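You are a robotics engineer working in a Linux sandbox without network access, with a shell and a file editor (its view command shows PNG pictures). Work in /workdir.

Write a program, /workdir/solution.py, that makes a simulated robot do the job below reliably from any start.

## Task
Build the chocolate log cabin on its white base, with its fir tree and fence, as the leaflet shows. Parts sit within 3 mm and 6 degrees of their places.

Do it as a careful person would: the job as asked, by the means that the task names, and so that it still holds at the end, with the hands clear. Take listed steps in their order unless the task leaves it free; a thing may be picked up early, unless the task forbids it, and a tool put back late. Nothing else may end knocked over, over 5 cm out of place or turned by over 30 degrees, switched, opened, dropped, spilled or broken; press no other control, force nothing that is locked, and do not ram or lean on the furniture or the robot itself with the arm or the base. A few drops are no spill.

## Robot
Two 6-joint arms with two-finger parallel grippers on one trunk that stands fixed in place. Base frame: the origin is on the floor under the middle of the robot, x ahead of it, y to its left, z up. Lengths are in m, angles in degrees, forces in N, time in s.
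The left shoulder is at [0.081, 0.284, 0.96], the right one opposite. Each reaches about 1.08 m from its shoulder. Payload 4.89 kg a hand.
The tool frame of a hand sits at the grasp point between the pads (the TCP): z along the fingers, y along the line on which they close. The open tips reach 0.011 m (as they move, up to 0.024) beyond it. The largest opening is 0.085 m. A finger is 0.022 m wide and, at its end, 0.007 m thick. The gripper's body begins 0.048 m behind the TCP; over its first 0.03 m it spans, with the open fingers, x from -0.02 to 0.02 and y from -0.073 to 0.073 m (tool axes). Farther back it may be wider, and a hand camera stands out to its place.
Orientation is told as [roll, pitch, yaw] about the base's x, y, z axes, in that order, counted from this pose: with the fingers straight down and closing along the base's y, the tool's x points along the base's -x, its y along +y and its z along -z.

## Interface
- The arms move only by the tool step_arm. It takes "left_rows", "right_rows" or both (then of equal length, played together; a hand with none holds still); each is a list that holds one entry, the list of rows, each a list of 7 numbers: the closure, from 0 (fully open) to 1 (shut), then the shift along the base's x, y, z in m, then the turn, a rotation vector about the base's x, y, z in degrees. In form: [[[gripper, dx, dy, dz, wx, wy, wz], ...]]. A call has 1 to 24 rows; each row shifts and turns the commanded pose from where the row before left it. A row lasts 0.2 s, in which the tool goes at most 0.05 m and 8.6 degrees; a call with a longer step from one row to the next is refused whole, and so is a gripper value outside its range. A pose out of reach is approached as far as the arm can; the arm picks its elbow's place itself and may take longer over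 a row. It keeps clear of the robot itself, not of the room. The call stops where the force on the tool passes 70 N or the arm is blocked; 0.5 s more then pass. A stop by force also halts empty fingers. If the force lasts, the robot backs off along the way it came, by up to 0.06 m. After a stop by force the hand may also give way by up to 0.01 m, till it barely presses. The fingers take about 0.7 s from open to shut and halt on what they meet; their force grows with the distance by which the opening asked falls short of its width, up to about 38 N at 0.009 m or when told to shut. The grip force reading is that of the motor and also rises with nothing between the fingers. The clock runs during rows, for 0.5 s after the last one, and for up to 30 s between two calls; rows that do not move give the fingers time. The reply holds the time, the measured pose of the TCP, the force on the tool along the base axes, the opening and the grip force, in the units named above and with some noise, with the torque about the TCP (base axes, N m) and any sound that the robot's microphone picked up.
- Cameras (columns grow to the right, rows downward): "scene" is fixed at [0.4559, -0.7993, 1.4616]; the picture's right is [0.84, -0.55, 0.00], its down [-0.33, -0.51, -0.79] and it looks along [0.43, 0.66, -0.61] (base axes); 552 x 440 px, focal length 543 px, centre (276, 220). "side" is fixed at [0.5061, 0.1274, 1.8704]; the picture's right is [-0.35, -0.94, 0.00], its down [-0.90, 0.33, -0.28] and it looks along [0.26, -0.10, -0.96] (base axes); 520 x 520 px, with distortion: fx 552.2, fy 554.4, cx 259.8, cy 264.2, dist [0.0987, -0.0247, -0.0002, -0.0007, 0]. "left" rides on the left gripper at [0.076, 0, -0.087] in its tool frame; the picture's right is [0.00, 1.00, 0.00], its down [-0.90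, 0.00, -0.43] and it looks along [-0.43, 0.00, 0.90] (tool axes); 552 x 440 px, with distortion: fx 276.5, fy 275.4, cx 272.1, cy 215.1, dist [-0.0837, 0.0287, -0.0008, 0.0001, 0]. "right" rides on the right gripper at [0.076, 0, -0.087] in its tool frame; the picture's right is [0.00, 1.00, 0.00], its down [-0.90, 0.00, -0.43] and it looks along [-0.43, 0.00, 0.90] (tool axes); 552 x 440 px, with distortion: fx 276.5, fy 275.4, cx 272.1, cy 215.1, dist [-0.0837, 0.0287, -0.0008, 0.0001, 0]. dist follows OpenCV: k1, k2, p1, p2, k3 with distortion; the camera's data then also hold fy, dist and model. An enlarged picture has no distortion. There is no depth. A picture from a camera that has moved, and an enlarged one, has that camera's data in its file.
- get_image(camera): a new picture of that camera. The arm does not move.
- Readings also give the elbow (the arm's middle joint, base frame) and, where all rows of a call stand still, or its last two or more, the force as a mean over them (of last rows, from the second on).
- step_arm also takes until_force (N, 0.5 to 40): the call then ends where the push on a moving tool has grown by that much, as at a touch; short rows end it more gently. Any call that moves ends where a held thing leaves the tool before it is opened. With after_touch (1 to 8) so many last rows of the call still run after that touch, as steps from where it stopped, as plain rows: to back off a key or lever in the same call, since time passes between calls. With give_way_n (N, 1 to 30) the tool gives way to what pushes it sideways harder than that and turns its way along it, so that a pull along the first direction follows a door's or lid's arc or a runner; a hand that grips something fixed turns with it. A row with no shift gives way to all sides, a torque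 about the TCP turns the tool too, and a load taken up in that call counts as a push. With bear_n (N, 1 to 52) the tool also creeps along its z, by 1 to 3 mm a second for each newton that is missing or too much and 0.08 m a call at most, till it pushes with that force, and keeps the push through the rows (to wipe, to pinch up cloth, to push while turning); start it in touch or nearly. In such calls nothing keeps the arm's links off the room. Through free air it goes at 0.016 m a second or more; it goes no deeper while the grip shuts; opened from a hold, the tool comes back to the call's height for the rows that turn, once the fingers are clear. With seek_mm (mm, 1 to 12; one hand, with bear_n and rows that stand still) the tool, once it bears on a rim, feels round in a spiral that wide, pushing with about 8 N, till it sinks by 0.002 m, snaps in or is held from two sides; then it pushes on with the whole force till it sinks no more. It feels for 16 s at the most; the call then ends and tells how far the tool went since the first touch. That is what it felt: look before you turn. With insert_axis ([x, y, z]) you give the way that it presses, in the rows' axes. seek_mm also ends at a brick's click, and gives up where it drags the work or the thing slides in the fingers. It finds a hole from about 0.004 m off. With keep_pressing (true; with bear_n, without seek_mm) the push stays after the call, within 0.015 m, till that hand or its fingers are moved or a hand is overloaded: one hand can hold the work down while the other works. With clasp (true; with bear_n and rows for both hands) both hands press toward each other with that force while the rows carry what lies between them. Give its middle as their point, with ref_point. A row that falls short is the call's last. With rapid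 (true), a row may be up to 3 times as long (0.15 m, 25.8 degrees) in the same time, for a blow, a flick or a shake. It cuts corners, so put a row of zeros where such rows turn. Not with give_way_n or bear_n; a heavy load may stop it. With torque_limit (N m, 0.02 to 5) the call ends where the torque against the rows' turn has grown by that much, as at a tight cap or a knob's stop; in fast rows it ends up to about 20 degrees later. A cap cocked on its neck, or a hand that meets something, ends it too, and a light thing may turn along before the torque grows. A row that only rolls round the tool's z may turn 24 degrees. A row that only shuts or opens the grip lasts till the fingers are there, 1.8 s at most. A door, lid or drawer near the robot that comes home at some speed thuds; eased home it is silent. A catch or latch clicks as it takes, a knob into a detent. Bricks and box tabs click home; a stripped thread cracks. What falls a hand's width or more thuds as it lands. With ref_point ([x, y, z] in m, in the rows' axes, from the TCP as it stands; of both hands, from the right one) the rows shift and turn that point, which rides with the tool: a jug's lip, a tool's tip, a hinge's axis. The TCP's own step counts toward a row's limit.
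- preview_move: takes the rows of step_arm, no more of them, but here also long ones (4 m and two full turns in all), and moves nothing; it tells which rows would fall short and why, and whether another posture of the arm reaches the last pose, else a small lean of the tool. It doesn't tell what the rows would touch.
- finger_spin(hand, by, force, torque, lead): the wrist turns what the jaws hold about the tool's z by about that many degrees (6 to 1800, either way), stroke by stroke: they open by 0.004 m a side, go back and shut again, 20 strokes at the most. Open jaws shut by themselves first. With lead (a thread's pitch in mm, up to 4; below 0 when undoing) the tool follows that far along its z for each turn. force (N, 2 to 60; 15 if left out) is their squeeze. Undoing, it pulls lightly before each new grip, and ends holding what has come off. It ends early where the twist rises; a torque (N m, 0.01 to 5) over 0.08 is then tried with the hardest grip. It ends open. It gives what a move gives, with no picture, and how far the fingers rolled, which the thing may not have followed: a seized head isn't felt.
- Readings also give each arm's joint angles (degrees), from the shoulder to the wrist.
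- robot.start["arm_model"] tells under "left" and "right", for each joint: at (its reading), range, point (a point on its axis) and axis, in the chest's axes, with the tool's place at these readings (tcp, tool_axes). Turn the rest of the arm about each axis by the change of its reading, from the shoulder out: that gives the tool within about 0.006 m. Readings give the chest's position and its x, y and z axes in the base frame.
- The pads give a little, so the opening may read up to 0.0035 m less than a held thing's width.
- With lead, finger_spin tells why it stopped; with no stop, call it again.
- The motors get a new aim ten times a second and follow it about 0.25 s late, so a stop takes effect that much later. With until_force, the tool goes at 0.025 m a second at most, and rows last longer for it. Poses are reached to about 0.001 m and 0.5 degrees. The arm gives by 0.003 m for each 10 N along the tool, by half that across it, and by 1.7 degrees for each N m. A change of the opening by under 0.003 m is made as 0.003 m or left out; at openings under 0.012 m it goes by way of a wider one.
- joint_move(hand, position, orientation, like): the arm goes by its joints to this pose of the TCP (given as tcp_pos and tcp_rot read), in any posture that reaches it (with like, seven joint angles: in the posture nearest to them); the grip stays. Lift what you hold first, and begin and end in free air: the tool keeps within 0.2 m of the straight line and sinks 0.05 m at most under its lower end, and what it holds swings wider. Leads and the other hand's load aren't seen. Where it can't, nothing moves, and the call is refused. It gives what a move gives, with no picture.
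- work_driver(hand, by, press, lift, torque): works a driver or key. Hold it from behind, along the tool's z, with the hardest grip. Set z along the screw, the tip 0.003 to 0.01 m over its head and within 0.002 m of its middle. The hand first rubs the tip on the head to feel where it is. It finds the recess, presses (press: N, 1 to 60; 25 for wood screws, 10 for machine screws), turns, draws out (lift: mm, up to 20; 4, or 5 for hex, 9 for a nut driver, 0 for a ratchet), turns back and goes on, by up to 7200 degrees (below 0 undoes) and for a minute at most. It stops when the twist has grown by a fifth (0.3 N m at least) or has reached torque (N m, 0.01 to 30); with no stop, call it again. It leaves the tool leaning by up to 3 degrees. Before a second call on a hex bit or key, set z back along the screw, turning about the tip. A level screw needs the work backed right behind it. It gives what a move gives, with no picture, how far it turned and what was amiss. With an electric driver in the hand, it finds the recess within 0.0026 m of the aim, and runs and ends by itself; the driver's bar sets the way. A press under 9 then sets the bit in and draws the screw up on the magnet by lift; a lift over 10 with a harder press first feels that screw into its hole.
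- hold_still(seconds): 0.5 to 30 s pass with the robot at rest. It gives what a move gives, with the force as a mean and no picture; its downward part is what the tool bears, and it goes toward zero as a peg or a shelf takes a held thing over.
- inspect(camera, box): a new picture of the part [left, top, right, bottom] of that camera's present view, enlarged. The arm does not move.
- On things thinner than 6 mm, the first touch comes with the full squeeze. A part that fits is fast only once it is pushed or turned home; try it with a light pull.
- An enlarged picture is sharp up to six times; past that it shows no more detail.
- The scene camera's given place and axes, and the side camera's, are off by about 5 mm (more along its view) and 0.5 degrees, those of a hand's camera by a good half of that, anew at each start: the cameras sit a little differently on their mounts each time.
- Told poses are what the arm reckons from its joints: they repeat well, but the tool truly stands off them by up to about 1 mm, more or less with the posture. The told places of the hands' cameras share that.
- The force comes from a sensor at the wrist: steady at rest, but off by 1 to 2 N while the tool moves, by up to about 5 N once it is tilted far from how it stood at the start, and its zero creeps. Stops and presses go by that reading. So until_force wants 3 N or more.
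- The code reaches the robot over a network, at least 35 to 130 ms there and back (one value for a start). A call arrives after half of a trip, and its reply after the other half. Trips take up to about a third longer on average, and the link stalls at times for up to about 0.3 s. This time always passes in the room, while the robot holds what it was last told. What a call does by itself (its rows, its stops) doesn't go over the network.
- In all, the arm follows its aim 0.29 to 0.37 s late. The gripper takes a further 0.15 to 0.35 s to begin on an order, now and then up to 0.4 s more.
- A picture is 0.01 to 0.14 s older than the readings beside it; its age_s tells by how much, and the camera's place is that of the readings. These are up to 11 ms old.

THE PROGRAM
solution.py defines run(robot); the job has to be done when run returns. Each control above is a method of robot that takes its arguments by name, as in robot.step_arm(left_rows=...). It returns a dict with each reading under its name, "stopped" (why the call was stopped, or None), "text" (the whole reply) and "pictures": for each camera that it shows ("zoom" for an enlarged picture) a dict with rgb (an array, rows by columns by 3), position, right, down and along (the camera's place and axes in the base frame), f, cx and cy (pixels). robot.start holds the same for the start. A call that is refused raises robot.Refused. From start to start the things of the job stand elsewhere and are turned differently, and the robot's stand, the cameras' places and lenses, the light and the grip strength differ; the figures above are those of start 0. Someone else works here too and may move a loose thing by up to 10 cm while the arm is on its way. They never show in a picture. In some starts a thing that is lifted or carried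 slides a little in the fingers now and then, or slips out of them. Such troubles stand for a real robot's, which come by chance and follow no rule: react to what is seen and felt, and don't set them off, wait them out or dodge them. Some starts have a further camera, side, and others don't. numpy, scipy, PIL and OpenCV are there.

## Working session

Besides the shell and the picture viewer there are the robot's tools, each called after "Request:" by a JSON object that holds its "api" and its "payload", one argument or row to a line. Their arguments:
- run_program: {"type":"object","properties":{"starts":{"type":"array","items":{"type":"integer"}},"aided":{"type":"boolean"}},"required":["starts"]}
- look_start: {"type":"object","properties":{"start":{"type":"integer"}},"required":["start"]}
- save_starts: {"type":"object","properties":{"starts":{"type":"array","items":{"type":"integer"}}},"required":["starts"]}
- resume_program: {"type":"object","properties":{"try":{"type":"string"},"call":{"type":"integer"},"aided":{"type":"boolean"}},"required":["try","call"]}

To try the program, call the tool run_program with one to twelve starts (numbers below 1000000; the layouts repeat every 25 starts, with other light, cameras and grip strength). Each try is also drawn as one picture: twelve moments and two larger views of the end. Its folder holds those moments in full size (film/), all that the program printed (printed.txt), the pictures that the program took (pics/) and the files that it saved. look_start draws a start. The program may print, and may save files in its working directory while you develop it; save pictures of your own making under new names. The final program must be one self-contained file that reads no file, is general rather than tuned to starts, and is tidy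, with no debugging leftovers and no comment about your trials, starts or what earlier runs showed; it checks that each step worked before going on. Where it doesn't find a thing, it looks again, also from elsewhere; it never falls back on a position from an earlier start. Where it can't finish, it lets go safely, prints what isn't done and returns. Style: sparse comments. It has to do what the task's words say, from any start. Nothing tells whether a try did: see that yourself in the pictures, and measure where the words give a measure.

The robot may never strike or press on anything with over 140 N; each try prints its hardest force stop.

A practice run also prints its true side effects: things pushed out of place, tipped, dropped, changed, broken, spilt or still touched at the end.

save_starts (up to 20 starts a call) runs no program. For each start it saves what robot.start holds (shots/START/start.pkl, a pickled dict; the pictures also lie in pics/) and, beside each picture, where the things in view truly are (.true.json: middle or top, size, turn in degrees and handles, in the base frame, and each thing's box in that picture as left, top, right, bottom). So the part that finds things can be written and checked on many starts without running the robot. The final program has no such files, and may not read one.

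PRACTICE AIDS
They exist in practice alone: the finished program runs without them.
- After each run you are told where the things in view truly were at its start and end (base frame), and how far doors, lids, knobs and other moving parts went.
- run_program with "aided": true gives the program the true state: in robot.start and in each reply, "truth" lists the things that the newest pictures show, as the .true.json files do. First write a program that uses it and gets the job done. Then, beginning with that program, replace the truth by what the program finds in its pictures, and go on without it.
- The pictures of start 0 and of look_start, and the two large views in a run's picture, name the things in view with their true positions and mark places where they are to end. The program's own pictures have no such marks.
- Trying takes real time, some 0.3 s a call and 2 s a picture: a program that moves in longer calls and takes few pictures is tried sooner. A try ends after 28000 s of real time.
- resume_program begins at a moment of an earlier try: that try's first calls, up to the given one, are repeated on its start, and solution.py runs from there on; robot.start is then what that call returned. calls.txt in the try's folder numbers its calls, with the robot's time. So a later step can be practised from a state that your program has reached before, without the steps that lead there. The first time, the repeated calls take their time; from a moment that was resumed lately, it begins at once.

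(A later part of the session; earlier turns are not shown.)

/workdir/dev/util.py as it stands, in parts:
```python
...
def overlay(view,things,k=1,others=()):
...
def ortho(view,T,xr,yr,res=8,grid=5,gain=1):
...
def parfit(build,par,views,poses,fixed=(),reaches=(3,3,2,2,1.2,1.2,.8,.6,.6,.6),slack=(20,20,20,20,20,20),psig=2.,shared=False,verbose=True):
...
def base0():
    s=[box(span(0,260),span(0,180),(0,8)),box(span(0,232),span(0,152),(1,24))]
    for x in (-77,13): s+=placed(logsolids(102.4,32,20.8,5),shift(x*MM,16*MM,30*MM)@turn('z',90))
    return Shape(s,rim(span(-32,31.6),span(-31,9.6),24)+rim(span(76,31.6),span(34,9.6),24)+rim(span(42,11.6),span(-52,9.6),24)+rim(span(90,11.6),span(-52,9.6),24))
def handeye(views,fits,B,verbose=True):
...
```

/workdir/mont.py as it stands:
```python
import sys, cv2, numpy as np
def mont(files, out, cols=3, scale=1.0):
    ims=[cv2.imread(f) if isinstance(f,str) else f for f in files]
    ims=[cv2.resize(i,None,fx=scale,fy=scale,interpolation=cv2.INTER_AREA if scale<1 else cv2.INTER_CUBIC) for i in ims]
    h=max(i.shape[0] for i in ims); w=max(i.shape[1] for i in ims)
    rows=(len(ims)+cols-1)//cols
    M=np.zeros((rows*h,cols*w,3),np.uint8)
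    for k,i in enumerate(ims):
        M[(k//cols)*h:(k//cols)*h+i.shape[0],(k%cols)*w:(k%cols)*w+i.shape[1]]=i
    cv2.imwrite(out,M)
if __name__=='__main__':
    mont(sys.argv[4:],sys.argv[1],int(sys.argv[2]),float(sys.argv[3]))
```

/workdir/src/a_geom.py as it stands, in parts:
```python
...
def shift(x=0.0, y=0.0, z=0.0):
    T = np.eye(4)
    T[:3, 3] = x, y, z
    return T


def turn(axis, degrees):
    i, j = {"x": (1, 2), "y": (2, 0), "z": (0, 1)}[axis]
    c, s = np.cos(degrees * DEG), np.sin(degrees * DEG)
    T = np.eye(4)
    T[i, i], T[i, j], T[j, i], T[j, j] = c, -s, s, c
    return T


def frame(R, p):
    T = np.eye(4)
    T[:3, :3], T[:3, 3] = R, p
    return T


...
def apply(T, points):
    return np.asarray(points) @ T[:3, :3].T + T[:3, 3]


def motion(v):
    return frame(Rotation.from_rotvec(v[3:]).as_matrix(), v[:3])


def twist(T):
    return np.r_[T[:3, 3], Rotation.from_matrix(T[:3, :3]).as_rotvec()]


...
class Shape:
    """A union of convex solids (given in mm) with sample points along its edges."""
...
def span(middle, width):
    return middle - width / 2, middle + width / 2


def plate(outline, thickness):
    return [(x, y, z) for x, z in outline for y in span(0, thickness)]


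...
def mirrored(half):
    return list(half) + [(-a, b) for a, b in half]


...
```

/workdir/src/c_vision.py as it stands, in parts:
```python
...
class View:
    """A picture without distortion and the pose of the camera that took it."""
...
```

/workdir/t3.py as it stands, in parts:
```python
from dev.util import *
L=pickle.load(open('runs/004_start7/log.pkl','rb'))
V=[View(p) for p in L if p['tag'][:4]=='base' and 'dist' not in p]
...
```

Request:
{"api": "run_program", "payload": {
  "starts": [7]
}}

```text
start 7: the program ran to its end; ended at 343 s after 226 calls; force stops 0; side effects: none; picture: runs/005_start7/film.png
truly, at the start (base frame, m): showpiece base middle [0.735, -0.163, 0.76], turned -93.0 degrees; long chocolate log middle [0.731, 0.095, 0.749], turned 73.0 degrees; long chocolate log middle [0.654, 0.173, 0.749], turned 105.0 degrees; short chocolate log middle [0.841, 0.272, 0.749], turned 90.0 degrees; short chocolate log middle [0.736, 0.292, 0.749], turned -91.0 degrees; long chocolate log middle [0.877, -0.095, 0.749], turned 86.0 degrees; long chocolate log middle [1.06, 0.309, 0.749], turned 161.0 degrees; short chocolate log middle [0.788, 0.174, 0.749], turned -88.0 degrees; short chocolate log middle [0.957, -0.146, 0.749], turned 56.0 degrees; long chocolate log middle [1.049, 0.124, 0.749], turned -9.0 degrees; long chocolate log middle [0.884, 0.109, 0.749], turned 27.0 degrees; chocolate gable middle [0.908, 0.263, 0.763], turned 66.0 degrees; chocolate gable middle [0.66, 0.329, 0.763], turned -107.0 degrees; chocolate roof middle [0.736, -0.464, 0.772], turned 25.0 degrees; chocolate chimney middle [0.743, -0.613, 0.753], turned -84.0 degrees; chocolate door piece middle [0.891, -0.279, 0.773], turned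 -97.0 degrees
truly, at the end (base frame, m): showpiece base middle [0.735, -0.163, 0.76], turned -93.0 degrees; long chocolate log middle [0.731, 0.095, 0.749], turned 73.0 degrees; long chocolate log middle [0.654, 0.173, 0.749], turned 105.0 degrees; short chocolate log middle [0.841, 0.272, 0.749], turned 90.0 degrees; short chocolate log middle [0.735, 0.293, 0.749], turned -91.0 degrees; long chocolate log middle [0.877, -0.095, 0.749], turned 86.0 degrees; long chocolate log middle [1.06, 0.309, 0.749], turned 161.0 degrees; short chocolate log middle [0.788, 0.174, 0.749], turned -88.0 degrees; short chocolate log middle [0.957, -0.146, 0.749], turned 56.0 degrees; long chocolate log middle [1.049, 0.124, 0.749], turned -9.0 degrees; long chocolate log middle [0.884, 0.109, 0.749], turned 27.0 degrees; chocolate gable middle [0.908, 0.263, 0.763], turned 66.0 degrees; chocolate gable middle [0.66, 0.329, 0.763], turned -107.0 degrees; chocolate roof middle [0.737, -0.463, 0.772], turned 25.0 degrees; chocolate chimney middle [0.743, -0.613, 0.753], turned -84.0 degrees; chocolate door piece middle [0.891, -0.28, 0.773], turned -97.0 degrees
 0.55 0.038 0.2 [-0.2, 0.3, -0.6] [0.7355, 0.2921, 0.7658]
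left move [0.736 0.292 0.95 ] err [-0.4  0.2  0.3] [-0.1  0.   0. ] None F [-0.1, 0.3, -0.3] w 0.038 0.1 q [-0.6, 29.2, 0.0, 81.6, 110.9, 89.9, 88.8] t 316.4 1.2 []
left move [0.66  0.329 0.95 ] err [0.1 0.4 0.3] [-0.18 -0.26  0.  ] None F [0.0, 0.6, 0.1] w 0.038 0.2 q [-4.3, 18.9, 0.0, 96.8, 115.9, 89.8, 68.8] t 317.8 1.0 []
left move [0.66  0.329 0.815] err [ 0.5 -0.1 -0.1] [ 0.03  0.1  -0.  ] None F [0.2, 0.4, -0.7] w 0.038 0.0 q [-4.2, 29.6, 0.0, 104.4, 134.1, 89.8, 68.9] t 319.4 1.2 []
left move [0.66  0.329 0.785] err [-0.3  0.1 -0.5] [0.03 0.1  0.1 ] None F [-0.1, 0.5, -0.3] w 0.038 0.0 q [-4.2, 32.6, 0.0, 105.5, 138.2, 89.8, 68.8] t 321.3 1.4 []
grip 0.87 0.0119 2.8 [-0.1, 0.7, -0.3] [0.6597, 0.3291, 0.7844]
left move [0.66  0.329 0.815] err [-0.4  0.1  0.1] [-0.03 -0.1   0.  ] None F [-0.1, 0.4, -1.3] w 0.0119 3.3 q [-4.2, 29.5, 0.0, 104.6, 134.2, 89.8, 68.8] t 325.4 2.8 []
left move [0.66  0.329 0.95 ] err [0.  0.  0.2] [0. 0. 0.] None F [0.2, 0.5, -1.3] w 0.0119 3.4 q [-4.2, 18.9, 0.0, 96.8, 115.8, 89.8, 68.9] t 326.9 2.2 []
left move [0.65  0.15  1.005] err [ 0.1 -0.6  0.1] [ 0.2 -0.1  0. ] None F [0.3, 0.7, -0.9] w 0.0119 3.8 q [12.8, 21.8, 0.0, 84.1, 106.0, 90.2, 12.8] t 329.7 4.3 []
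left move [0.65  0.15  1.005] err [ 0.2  0.4 -0.1] [ 0.21  0.09 -0.4 ] None F [0.1, 0.5, -0.2] w 0.0119 3.6 q [12.7, 21.9, 0.0, 83.9, 105.7, 90.2, 62.4] t 331.9 3.0 []
left move [0.65  0.15  1.005] err [-0.1  0.5  0.4] [ 0.09 -0.4   0.2 ] None F [0.2, 0.7, -1.0] w 0.0119 3.2 q [12.7, 21.6, 0.0, 84.4, 106.3, 90.1, 100.9] t 333.8 2.5 []
left move [0.66  0.329 0.95 ] err [ 0.1  0.  -0.2] [-0.29  0.09 -0.  ] None F [-0.1, 0.8, -0.7] w 0.0119 3.6 q [-4.2, 19.1, 0.0, 96.6, 115.5, 89.7, 68.8] t 335.6 2.3 []
left move [0.66  0.329 0.815] err [ 0.4 -0.7 -0.1] [ 0.19 -0.06 -0.1 ] None F [0.0, 0.9, -0.3] w 0.0119 3.7 q [-4.1, 29.7, 0.0, 104.3, 133.9, 89.9, 68.8] t 337.1 1.9 []
left move [0.66  0.329 0.805] err [-0.4  0.1  0.2] [-0.  -0.   0.1] None F [0.1, 0.0, -0.6] w 0.0119 3.2 q [-4.2, 30.5, 0.0, 104.8, 135.3, 89.9, 68.8] t 338.1 1.2 []
left move [0.66  0.329 0.785] err [-0.2 -0.2  0. ] [0. 0. 0.] None F [-0.1, 0.2, -0.6] w 0.0119 3.1 q [-4.2, 32.6, 0.0, 105.3, 137.9, 89.9, 68.8] t 339.8 2.3 []
grip 0.55 0.0389 0.0 [0.2, 0.6, 0.1] [0.6598, 0.3288, 0.7851]
left move [0.66  0.329 0.95 ] err [-0.3 -0.1  0.3] [0. 0. 0.] None F [-0.1, 0.6, -0.1] w 0.0389 0.0 q [-4.2, 19.0, 0.0, 96.7, 115.6, 89.9, 68.8] t 343.3 1.3 []
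```

```bash
cd /workdir; grep -E "^grip" runs/005_start7/printed.txt | cut -c1-60 | tail -20 | grep -v " 0.[56]5\? "; grep move runs/005_start7/printed.txt | grep -v None; cat > t4.py <<'E'
from dev.util import *
L=pickle.load(open('runs/005_start7/log.pkl','rb'))
S=base0(); Xs={}
for h in HANDS:
    V=[View(p) for p in L if p['tag']=='base' and p['cam']==h]
    B=shift(.735,-.163,.74)@turn('z',-92.4)
    F=[Fit([v],S,B,(5,5,5,1,1,1),6*MM) for v in V]
    Xs[h],B=handeye(V,F,B)
pickle.dump(Xs,open('tmp/x7.pkl','wb'))
print([(i,p['tag']) for i,p in enumerate(L) if i>11])
mont([p['rgb'][...,::-1] for p in L if p['tag'][:4] in('fing','grip') or 'own' in p['tag']][4:],'tmp/m.png',6,.6)
E
python3 t4.py
```

```text
grip 0.905 0.0079 0.2 [-0.4, -1.1, -0.9] [0.6502, -0.1495, 0
grip 0.95 0.0079 31.6 [-0.3, 0.1, -0.1] [0.8913, -0.2795, 0.
grip 0.95 0.0059 7.6 [-0.4, -1.2, 0.0] [0.8793, -0.3731, 0.7
grip 0.95 0.0079 14.1 [-0.1, -0.3, 0.3] [0.9404, -0.2957, 0.
grip 0.95 0.0079 30.9 [-0.7, 0.0, 0.5] [0.9291, -0.3898, 0.8
grip 0.87 0.0155 20.0 [0.3, -0.1, 0.5] [0.7357, -0.4646, 0.8
grip 0.8 0.0208 15.3 [0.3, -0.4, 0.0] [0.7429, -0.6135, 0.77
grip 0 0.0848 0.0 [-0.5, 0.3, -0.7] [0.7429, -0.6133, 0.9509
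grip 0.84 0.0175 15.0 [-0.1, 0.3, -0.2] [0.731, 0.0945, 0.76
grip 0.84 0.0175 15.0 [-0.1, 0.5, -0.3] [0.7359, 0.2918, 0.7
grip 0.87 0.0119 2.8 [-0.1, 0.7, -0.3] [0.6597, 0.3291, 0.78
mount [-1.58  0.41 -1.72  0.2  -0.08  0.44] base [ 0.34 -0.03  0.93 -0.04 -0.06 -0.19] sd [0.41 0.39 0.44 0.04 0.09 0.12 0.14 0.14 0.54 0.03 0.03 0.15]
[[ 0.16 -0.32 -0.12 -0.02 -0.09 -0.03]
 [ 0.34 -0.02  0.15 -0.14  0.07  0.05]
 [-0.05 -0.38 -0.    0.2  -0.   -0.07]
 [-0.01  0.2  -0.36 -0.13  0.06  0.01]
 [-0.33  0.08  0.3   0.07 -0.01  0.02]
 [-0.11  0.42  0.2  -0.04 -0.14  0.01]]
mount [ 0.25  2.46  2.71  0.03 -0.22  0.28] base [ 0.32  0.46  1.3   0.02 -0.11 -0.27] sd [0.41 0.39 0.44 0.04 0.1  0.13 0.14 0.13 0.54 0.03 0.03 0.15]
[[ 0.    0.13  0.11  0.08  0.14  0.05]
 [-0.04 -0.31  0.2  -0.04 -0.1   0.01]
 [-0.12  0.02  0.35  0.17  0.05 -0.  ]
 [ 0.1   0.41 -0.06  0.06 -0.13 -0.03]
 [ 0.05 -0.3  -0.13 -0.09 -0.15 -0.03]
 [ 0.06  0.18 -0.39  0.05 -0.03 -0.  ]]
[(12, 'fing'), (13, 'fing'), (14, 'fing'), (15, 'fing'), (16, 'fing'), (17, 'fing'), (18, 'fing'), (19, 'fing'), (20, 'grip0'), (21, 'grip0.5'), (22, 'grip0.79'), (23, 'grip0.905'), (24, 'gripside'), (25, 'door_own'), (26, 'door'), (27, 'door'), (28, 'fence_own'), (29, 'fence'), (30, 'fence'), (31, 'treeA_own'), (32, 'treeA'), (33, 'treeA'), (34, 'treeB_own'), (35, 'treeB'), (36, 'treeB'), (37, 'roof_own'), (38, 'roof'), (39, 'roof'), (40, 'roof'), (41, 'chim_own'), (42, 'chim'), (43, 'chim'), (44, 'long_own'), (45, 'long'), (46, 'long'), (47, 'long'), (48, 'short_own'), (49, 'short'), (50, 'short'), (51, 'gable_own'), (52, 'gable'), (53, 'gable'), (54, 'gable')]
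```

View /workdir/tmp/m.png

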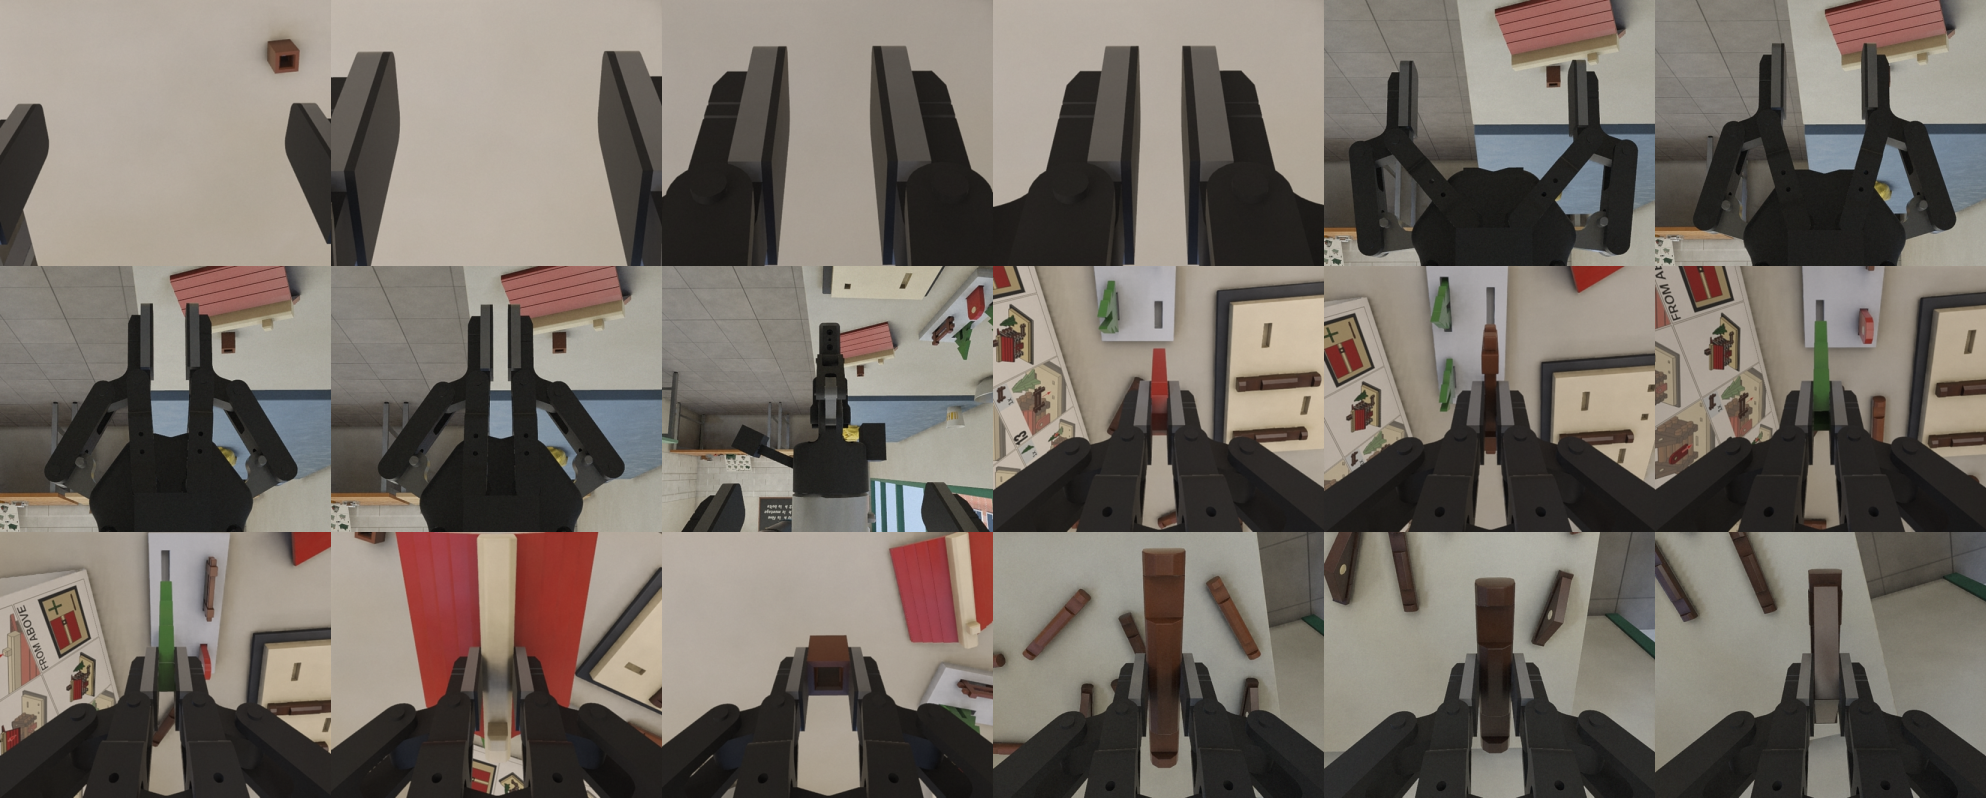

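```bash
cd /workdir; cat >> dev/util.py <<'E'
def toolof(p,h):
    q,R=p['left' if h=='left' else 'right_pose']; return frame(R,q)
def other(h): return 'left' if h=='right' else 'right'
E
cat > t5.py <<'E'
from dev.util import *
L=pickle.load(open('runs/005_start7/log.pkl','rb')); Xs=pickle.load(open('tmp/x7.pkl','rb'))
def o(i,xr,yr,y,res=7,gain=1.5):
    p=L[i]; v=View(p,Xs[p['cam']]); T=toolof(p,other(p['cam']))
    return ortho(v,T@shift(y=y*MM)@turn('x',-90),xr,yr,res,5,gain)
mont([o(26,(-40,40),(-95,10),4),o(29,(-40,40),(-95,10),4),o(32,(-40,40),(-95,10),4),o(35,(-40,40),(-85,20),4)],'tmp/m.png',4)
E
python3 t5.py
```

```text
(no output)
```

View /workdir/tmp/m.png

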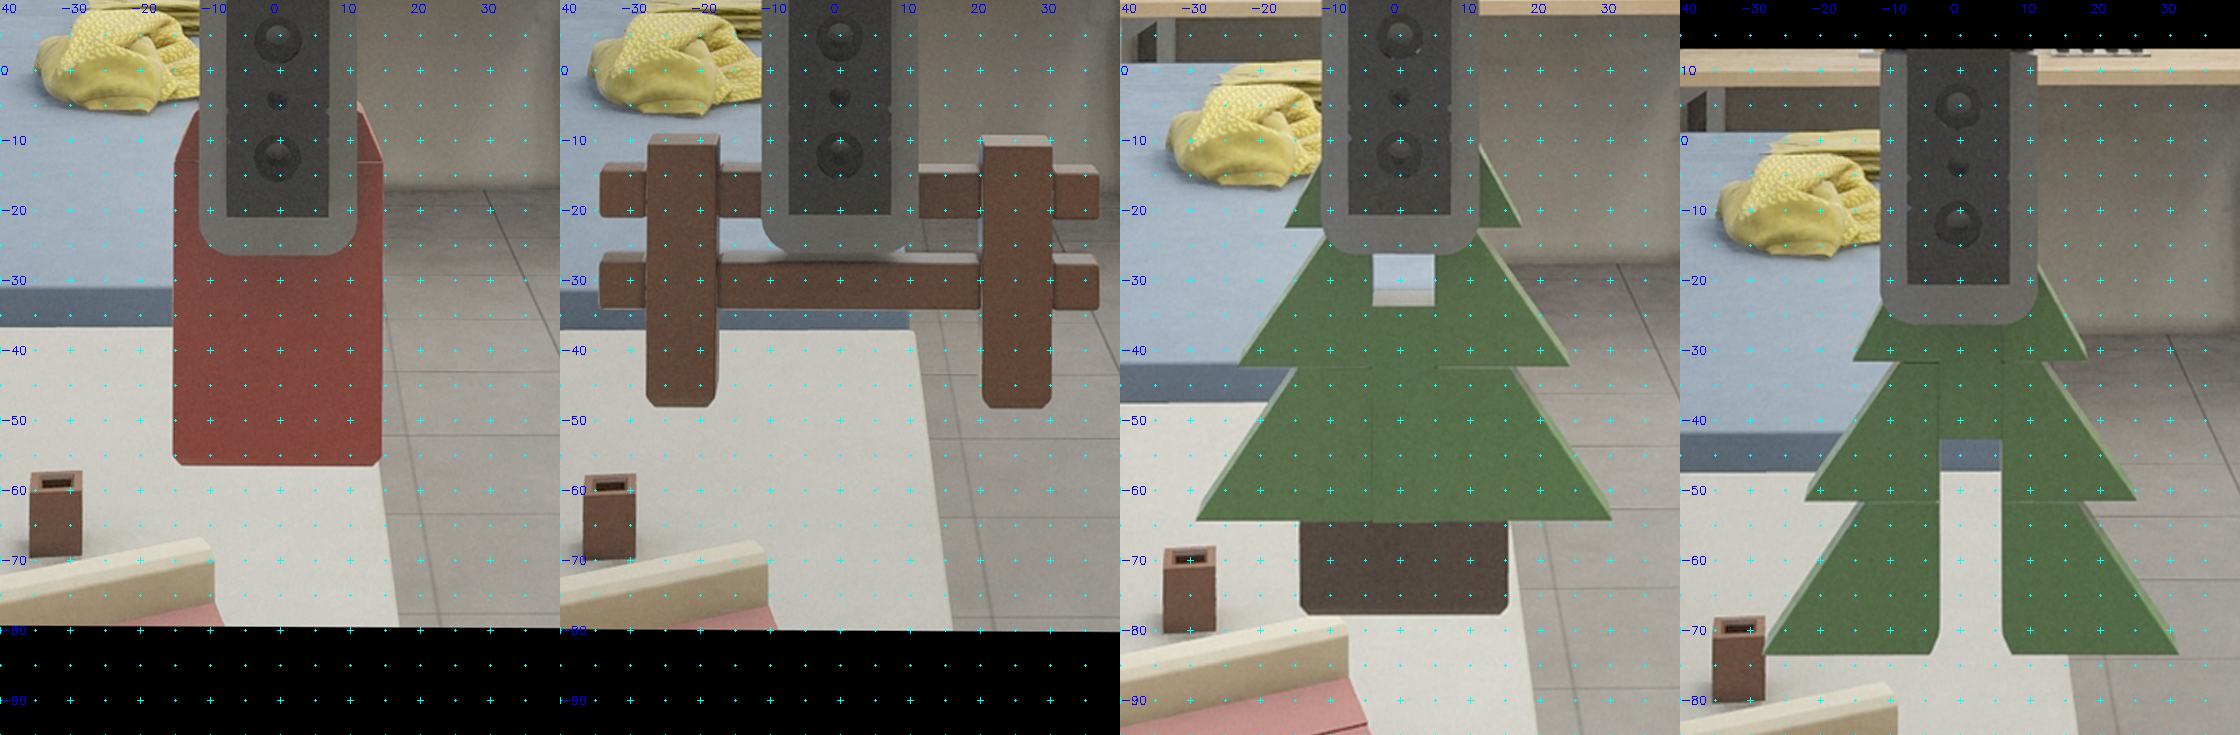

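```bash
cd /workdir; cat >> t5.py <<'E'
mont([o(45,(-70,70),(-45,5),9,gain=2.2),o(49,(-70,70),(-45,5),9,gain=2.2),o(52,(-70,70),(-50,5),9,gain=2.2),o(38,(-70,70),(-50,5),8),o(40,(-70,70),(-70,5),0)*0][:4],'tmp/m.png',2)
def oy(i,xr,yr,x,res=7,gain=1.5):
    p=L[i]; v=View(p,Xs[p['cam']]); T=toolof(p,other(p['cam']))
    s=np.sign(apply(inv(T),v.eye)[0])
    return ortho(v,T@shift(x=s*x*MM)@turn('z',90)@turn('x',-90),xr,yr,res,5,gain)
mont([o(45,(-70,70),(-45,5),-9,gain=2.2),o(49,(-70,70),(-45,5),-9,gain=2.2),o(52,(-70,70),(-50,5),-7,gain=2.2),o(38,(-70,70),(-50,5),8)],'tmp/m.png',2)
g=lambda i:(255*(L[i]['rgb'][::-1,::-1,::-1]/255.)**.5).astype(np.uint8)
mont([oy(40,(-65,65),(-75,5),65,5),oy(20,(-80,80),(-30,90),11,4,2),oy(22,(-80,80),(-30,90),11,4,2),o(24,(-110,110),(-30,170),0,2.4,2),g(53),g(50)],'tmp/m2.png',3)
E
python3 t5.py
```

```text
(no output)
```

View /workdir/tmp/m.png

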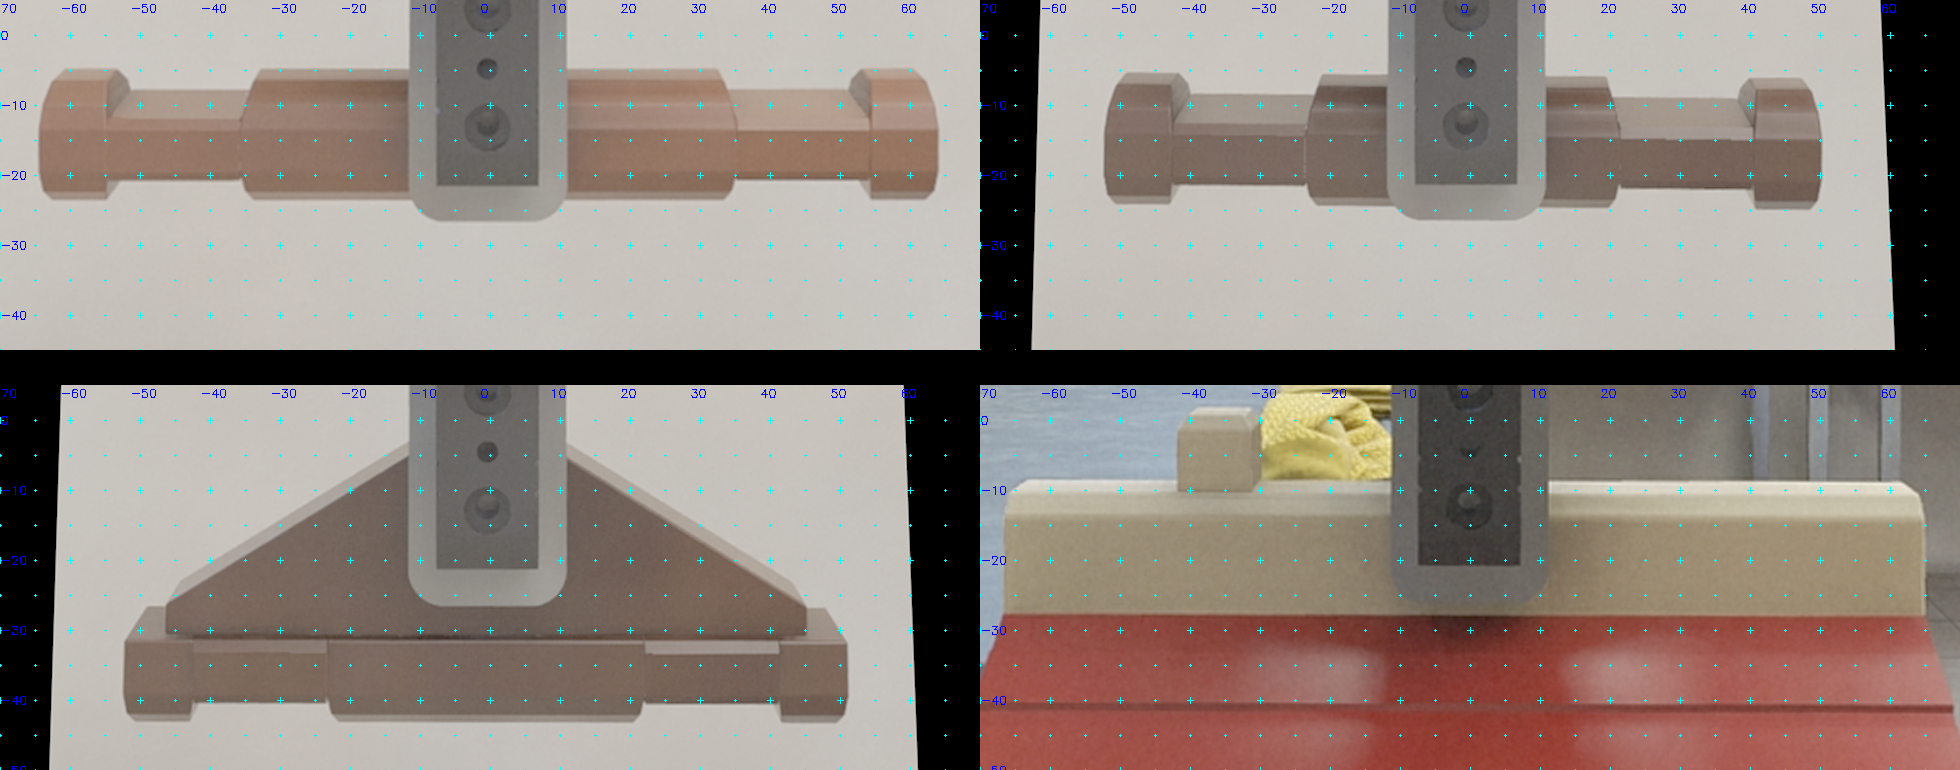

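View /workdir/tmp/m2.png

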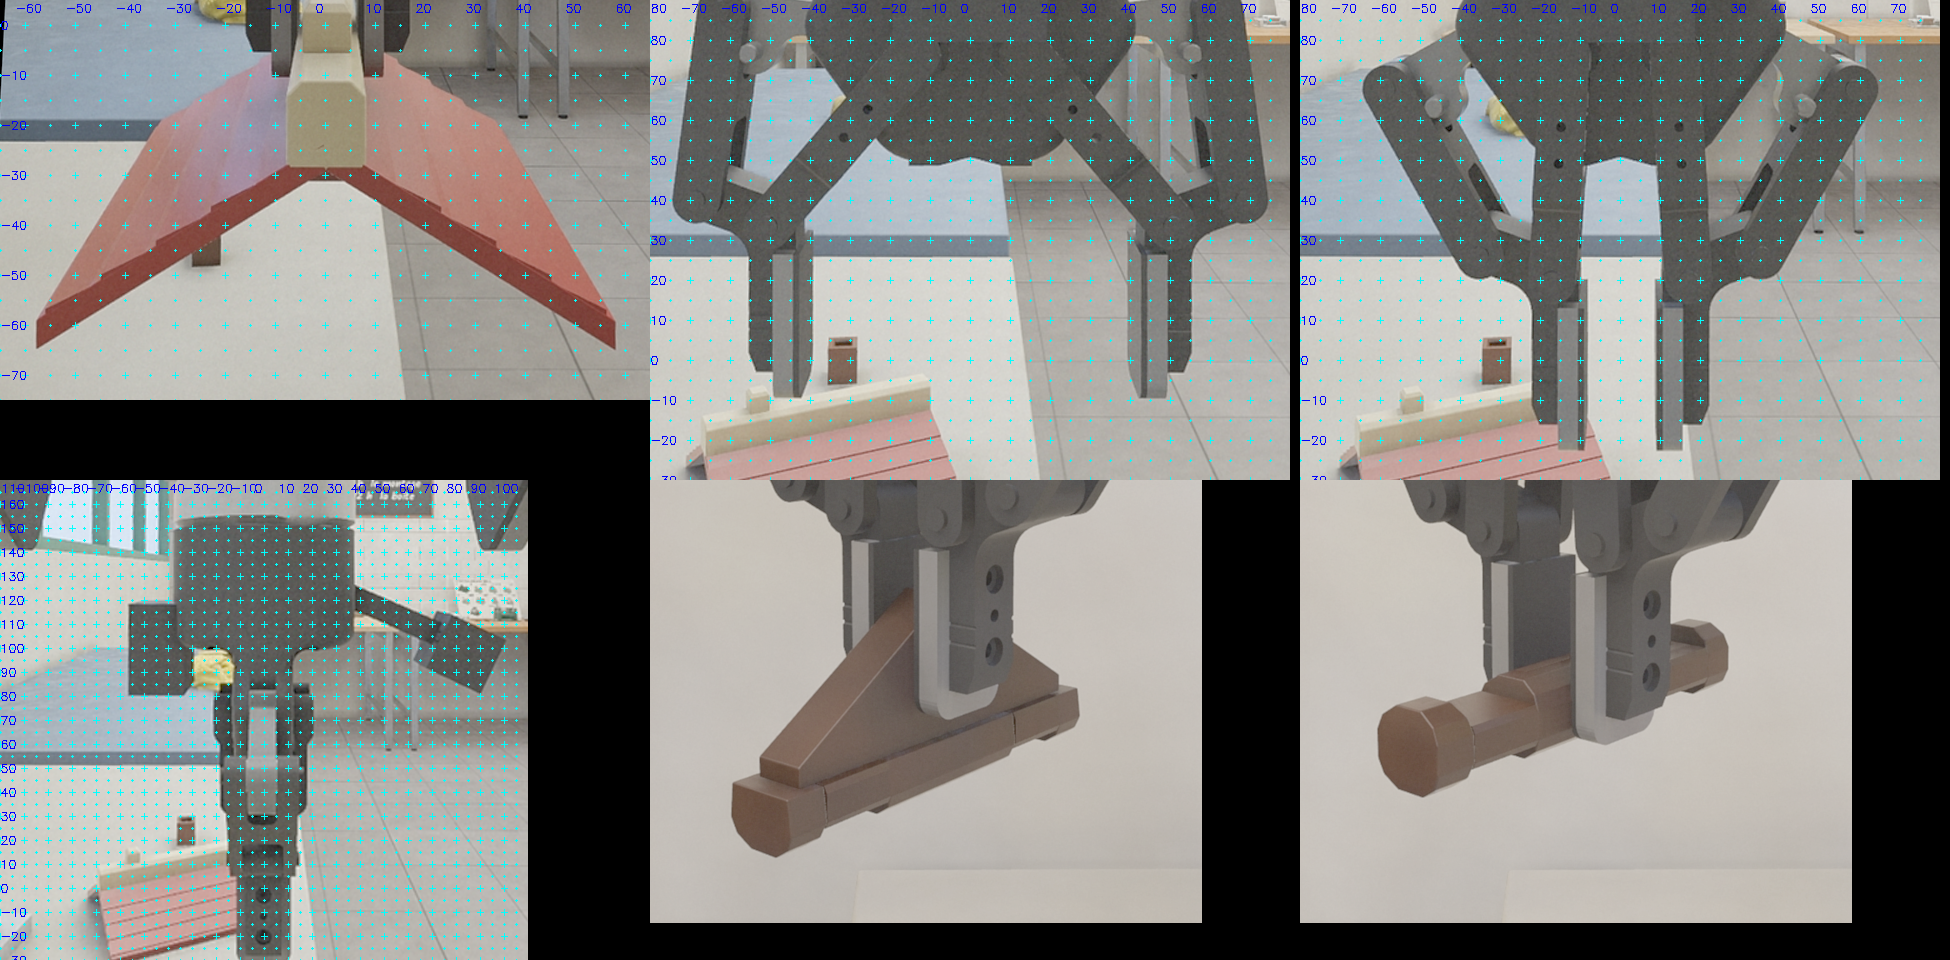

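```bash
cd /workdir; cat > t6.py <<'E'
from dev.util import *
L=pickle.load(open('runs/005_start7/log.pkl','rb')); Xs=pickle.load(open('tmp/x7.pkl','rb'))
L4=pickle.load(open('runs/004_start7/log.pkl','rb'))
out=[]
def go(name,build,par,ids,h,G,fixed=(),extra=(),show=1):
    V=[View(L[i],Xs[L[i]['cam']]) for i in ids]; P=[toolof(L[i],h)@G for i in ids]
    for v,T in extra: V.append(v);P.append(T)
    S=build(**par); P=[Fit([v],S,T,(2,2,2,1.5,1.5,1.5)).pose for v,T in zip(V,P)]
    print(name); par,P=parfit(build,par,V,P,fixed,reaches=(2,2,1.2,1.2,.8,.6,.6,.5,.5),slack=(1,1,1,1,1,1))
    out.append(overlay(V[show],[(build(**par),P[show])]))
def log(L,c,nw,cw,ch,a1,z1,a2,z2,a3,z3):
    o=mirrored([(a,s*z) for a,z in((a1,z1),(a2,z2),(a3,z3)) for s in(1,-1)])
    return Shape([box(span(0,2*c+nw+1),span(0,cw),span(0,ch))][:0]+[box(span(s*c,nw),span(0,cw),span(0,ch)) for s in(1,-1)]+[bar(o,(-L/2,-c-nw/2)),bar(o,(-c+nw/2,c-nw/2)),bar(o,(c+nw/2,L/2))],step=1.5)
F=turn('x',180)
p=dict(L=129,c=45,nw=19.5,cw=17.5,ch=9,a1=9,z1=2.6,a2=6.8,z2=6.6,a3=3,z3=9)
go('long',log,p,(45,46,47),'left',shift(z=.017)@F,('c',),show=2)
go('short',log,{**p,'L':103,'c':32},(49,50),'left',shift(z=.017)@F,('c',))
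def gable(L,c,nw,top,gx,gz,apex,th):
    o=mirrored([(9,top),(9,-2.6),(6.8,-6.6),(3,-9)])
    return Shape([box(span(s*c,nw),span(0,17.6),(-4.5,top)) for s in(1,-1)]+[bar(o,(-L/2,-c-nw/2)),bar(o,(-c+nw/2,c-nw/2)),bar(o,(c+nw/2,L/2)),plate(mirrored([(gx,top),(gx,gz),(0,apex)]),th)],step=1.5)
go('gable',gable,dict(L=103,c=32,nw=19.5,top=4.5,gx=45.5,gz=9.5,apex=37,th=12),(52,53,54,51),'left',shift(z=.036)@F,('c',))
X4=motion(np.array([-.1,2.6,3.1,.1,-.05,0])*SIX)
VR=[View(p,X4) for p in L4 if p['tag']=='rack'][1:]
D=shift(.891,-.279,.74)@turn('z',-97)
def rack(x0,x1,y0,y1,h,dl,w,fx,fl,ax,ay,al,bx,bl):
    return Shape([box((x0,x1),(y0,y1),(0,h))],rim(span(0,dl),span(0,w),h)+rim(span(fx,fl),span(0,w),h)+rim(span(ax,al),span(ay,w),h)+rim(span(bx,bl),span(ay,w),h))
par=dict(x0=-32,x1=154,y0=-19,y1=70,h=20,dl=32,w=9.6,fx=94.5,fl=60,ax=10,ay=51,al=32,bx=104.5,bl=62)
P=[Fit([v],rack(**par),D,(2,2,2,.5,.5,1)).pose for v in VR]
par,PR=parfit(rack,par,VR,P,slack=(1,1,1,.3,.3,1)); print([twist(inv(D)@T)/SIX for T in PR])
def door(w,h1,x2,h2,x3,h3,th):
    return Shape([plate(mirrored([(w/2-1.2,0),(w/2,1.2),(w/2,h1),(x2,h2),(x3,h3)]),th)],step=1.5)
go('door',door,dict(w=30,h1=43,x2=11.5,h2=51,x3=5,h3=55,th=8),(26,27),'right',shift(z=.057)@F,('w',),[(v,T@shift(z=.006)) for v,T in zip(VR,PR)],2)
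def fence(px,pw,pt,ph,rl,rt,r0,r1,r2,r3):
    return Shape([plate([(s*px+x,z) for x,z in mirrored([(pw/2-1.2,0),(pw/2,1.2),(pw/2,ph)])],pt) for s in(1,-1)]+[box(span(0,rl),span(0,rt),z) for z in((r0,r1),(r2,r3))],step=1.5)
go('fence',fence,dict(px=24,pw=10,pt=8,ph=37.5,rl=71,rt=6,r0=14,r1=20.5,r2=27,r3=33.5),(29,30),'right',shift(.001,0,.049)@F,('px',),[(v,T@shift(.0945,0,.006)) for v,T in zip(VR,PR)],2)
def tree(kind):
  def f(x1,x2,x3,x4,x5,z1,z2,z3,th,sw,sz,tab=13.5):
    tiers=[(0,x1,z1,x2),(z1,x3,z2,x4),(z2,x5,z3,0)]; s=[]; a=sw/2; zt=z3-(z3-z2)*a/x5
    for sg in(1,-1):
        for lo,xa,hi,xb in tiers[:2]: s.append(plate([(sg*a,lo),(sg*xa,lo),(sg*xb,hi),(sg*a,hi)],th))
        s.append(plate([(sg*a,z2),(sg*x5,z2),(sg*a,zt)],th))
    if kind=='A': s+=[box((-a,a),span(0,th),(0,sz)),plate(mirrored([(13.8,-tab),(15,1.2-tab),(15,0)]),th)]
    else: s+=[plate(mirrored([(a,sz),(a,zt),(0,z3)]),th)]
    return Shape(s,step=1.5)
  return f
p=dict(x1=30,x2=15,x3=24,x4=10.5,x5=17,z1=22,z2=42,z3=72,th=8,sw=9.2,sz=31)
go('treeA',tree('A'),{**p,'tab':13.5},(32,33),'right',shift(z=.065)@F,('x1',),[(v,T@shift(.010,.051,.0205)) for v,T in zip(VR,PR)],2)
go('treeB',tree('B'),p,(35,36),'right',shift(.0015,0,.074)@F,('x1',),[(v,T@shift(.1045,.051,.006)) for v,T in zip(VR,PR)],2)
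def roof(L,hw,ap,t0,t1,rw,r0,r1,r2,rt,px,pw,p1,p2,pt):
    s=[bar([(sg*hw,0),(sg*hw,t0),(0,ap+t1),(0,ap)],span(0,L)) for sg in(1,-1)]
    s+=[bar(mirrored([(rw/2,r0),(rw/2,r1),(rt/2,r2)]),span(0,L)),box(span(px,pw),span(0,pw),(r2-1,p1))+box(span(px,pt),span(0,pt),(p2,))]
    return Shape(s,step=1.5)
VV=[View(p,X4) for p in L4 if p['tag']=='roof']
go('roof',roof,dict(L=132,hw=58,ap=34.8,t0=5.5,t1=5.5,rw=16,r0=36.5,r1=51,r2=54.5,rt=10,px=36,pw=11,p1=63,p2=65,pt=8),(38,39,40),'right',shift(z=.065)@turn('y',180),('L',),[(v,shift(.736,-.464,.74)@turn('z',25)) for v in VV],5)
def chim(w,h,m,i,d):
    return Shape([box(span(0,w),span(0,w),(0,h))],rim(span(0,m),span(0,m),h),step=1.5)
VV=[View(p,X4) for p in L4 if p['tag']=='chim']
go('chim',chim,dict(w=21,h=26,m=14,i=12,d=2),(42,43),'right',shift(z=.035)@F,('i','d'),[(v,shift(.743,-.613,.74)@turn('z',6)) for v in VV],2)
mont(out,'tmp/m.png',3)
E
python3 t6.py
```

```text
long
L=128.27(0.12), nw=20.52(0.07), cw=17.70(0.08), ch=8.80(0.05), a1=9.00(0.03), z1=2.94(0.04), a2=7.59(0.04), z2=6.46(0.03), a3=3.55(0.03), z3=8.74(0.02) score [0.4  0.34 0.44]
short
L=102.32(0.13), nw=20.28(0.08), cw=17.07(0.23), ch=8.90(0.05), a1=9.31(0.09), z1=3.06(0.05), a2=7.46(0.10), z2=6.45(0.04), a3=3.34(0.07), z3=8.78(0.03) score [0.4  0.34]
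gable
L=102.92(0.14), nw=19.48(0.10), top=4.59(0.03), gx=46.18(0.07), gz=8.91(0.05), apex=37.03(0.08), th=11.79(0.04) score [0.51 0.42 0.38 0.47]
x0=-32.64(0.09), x1=155.89(0.25), y0=-18.93(0.04), y1=70.31(0.11), h=16.95(0.11), dl=33.31(0.15), w=10.22(0.04), fx=96.05(0.18), fl=61.46(0.23), ax=10.12(0.13), ay=51.56(0.09), al=33.25(0.21), bx=105.40(0.18), bl=63.77(0.17) score [0.53 0.63 0.62 0.62 0.5 ]
[array([ 1.17, -0.6 ,  0.31, -0.08, -0.19, -0.22]), array([ 1.78, -0.1 , -0.39,  0.02, -0.17, -0.1 ]), array([ 1.65,  1.23,  0.98,  0.22,  0.27, -0.19]), array([ 1.62,  0.07,  0.1 ,  0.26, -0.24, -0.19]), array([ 0.45,  0.57, -0.95,  1.01, -0.14, -0.08])]
door
h1=43.37(0.13), x2=11.95(0.05), h2=50.77(0.15), x3=4.85(0.08), h3=54.91(0.14), th=7.83(0.04) score [0.64 0.51 0.57 0.49 0.66 0.51 0.61]
fence
pw=9.80(0.03), pt=7.81(0.04), ph=37.41(0.07), rl=71.37(0.07), rt=5.62(0.03), r0=13.77(0.06), r1=20.32(0.06), r2=26.71(0.07), r3=33.34(0.07) score [0.59 0.42 0.55 0.46 0.54 0.46 0.53]
treeA
x2=14.97(0.07), x3=23.89(0.05), x4=10.02(0.07), x5=16.99(0.04), z1=22.15(0.07), z2=42.14(0.10), z3=72.98(0.20), th=7.88(0.03), sw=9.08(0.05), sz=30.88(0.09), tab=13.43(0.06) score [0.54 0.5  0.54 0.6  0.5  0.57 0.56]
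treeB
x2=14.94(0.07), x3=23.94(0.04), x4=9.87(0.07), x5=16.77(0.04), z1=22.08(0.07), z2=42.18(0.10), z3=74.61(0.20), th=7.86(0.03), sw=9.09(0.04), sz=30.91(0.11) score [0.6  0.54 0.43 0.48 0.49 0.57 0.51]
roof
hw=57.84(0.02), ap=35.60(0.05), t0=5.94(0.02), t1=6.18(0.06), rw=16.05(0.02), r0=36.50(2.00), r1=50.63(0.03), r2=53.37(0.04), rt=10.42(0.04), px=36.04(0.04), pw=10.89(0.05), p1=62.59(0.06), p2=64.59(0.06), pt=8.11(0.09) score [0.69 0.61 0.61 0.7  0.62 0.67]
chim
w=20.99(0.05), h=26.04(0.08), m=14.00(2.00) score [0.26 0.45 0.71 0.78]
```

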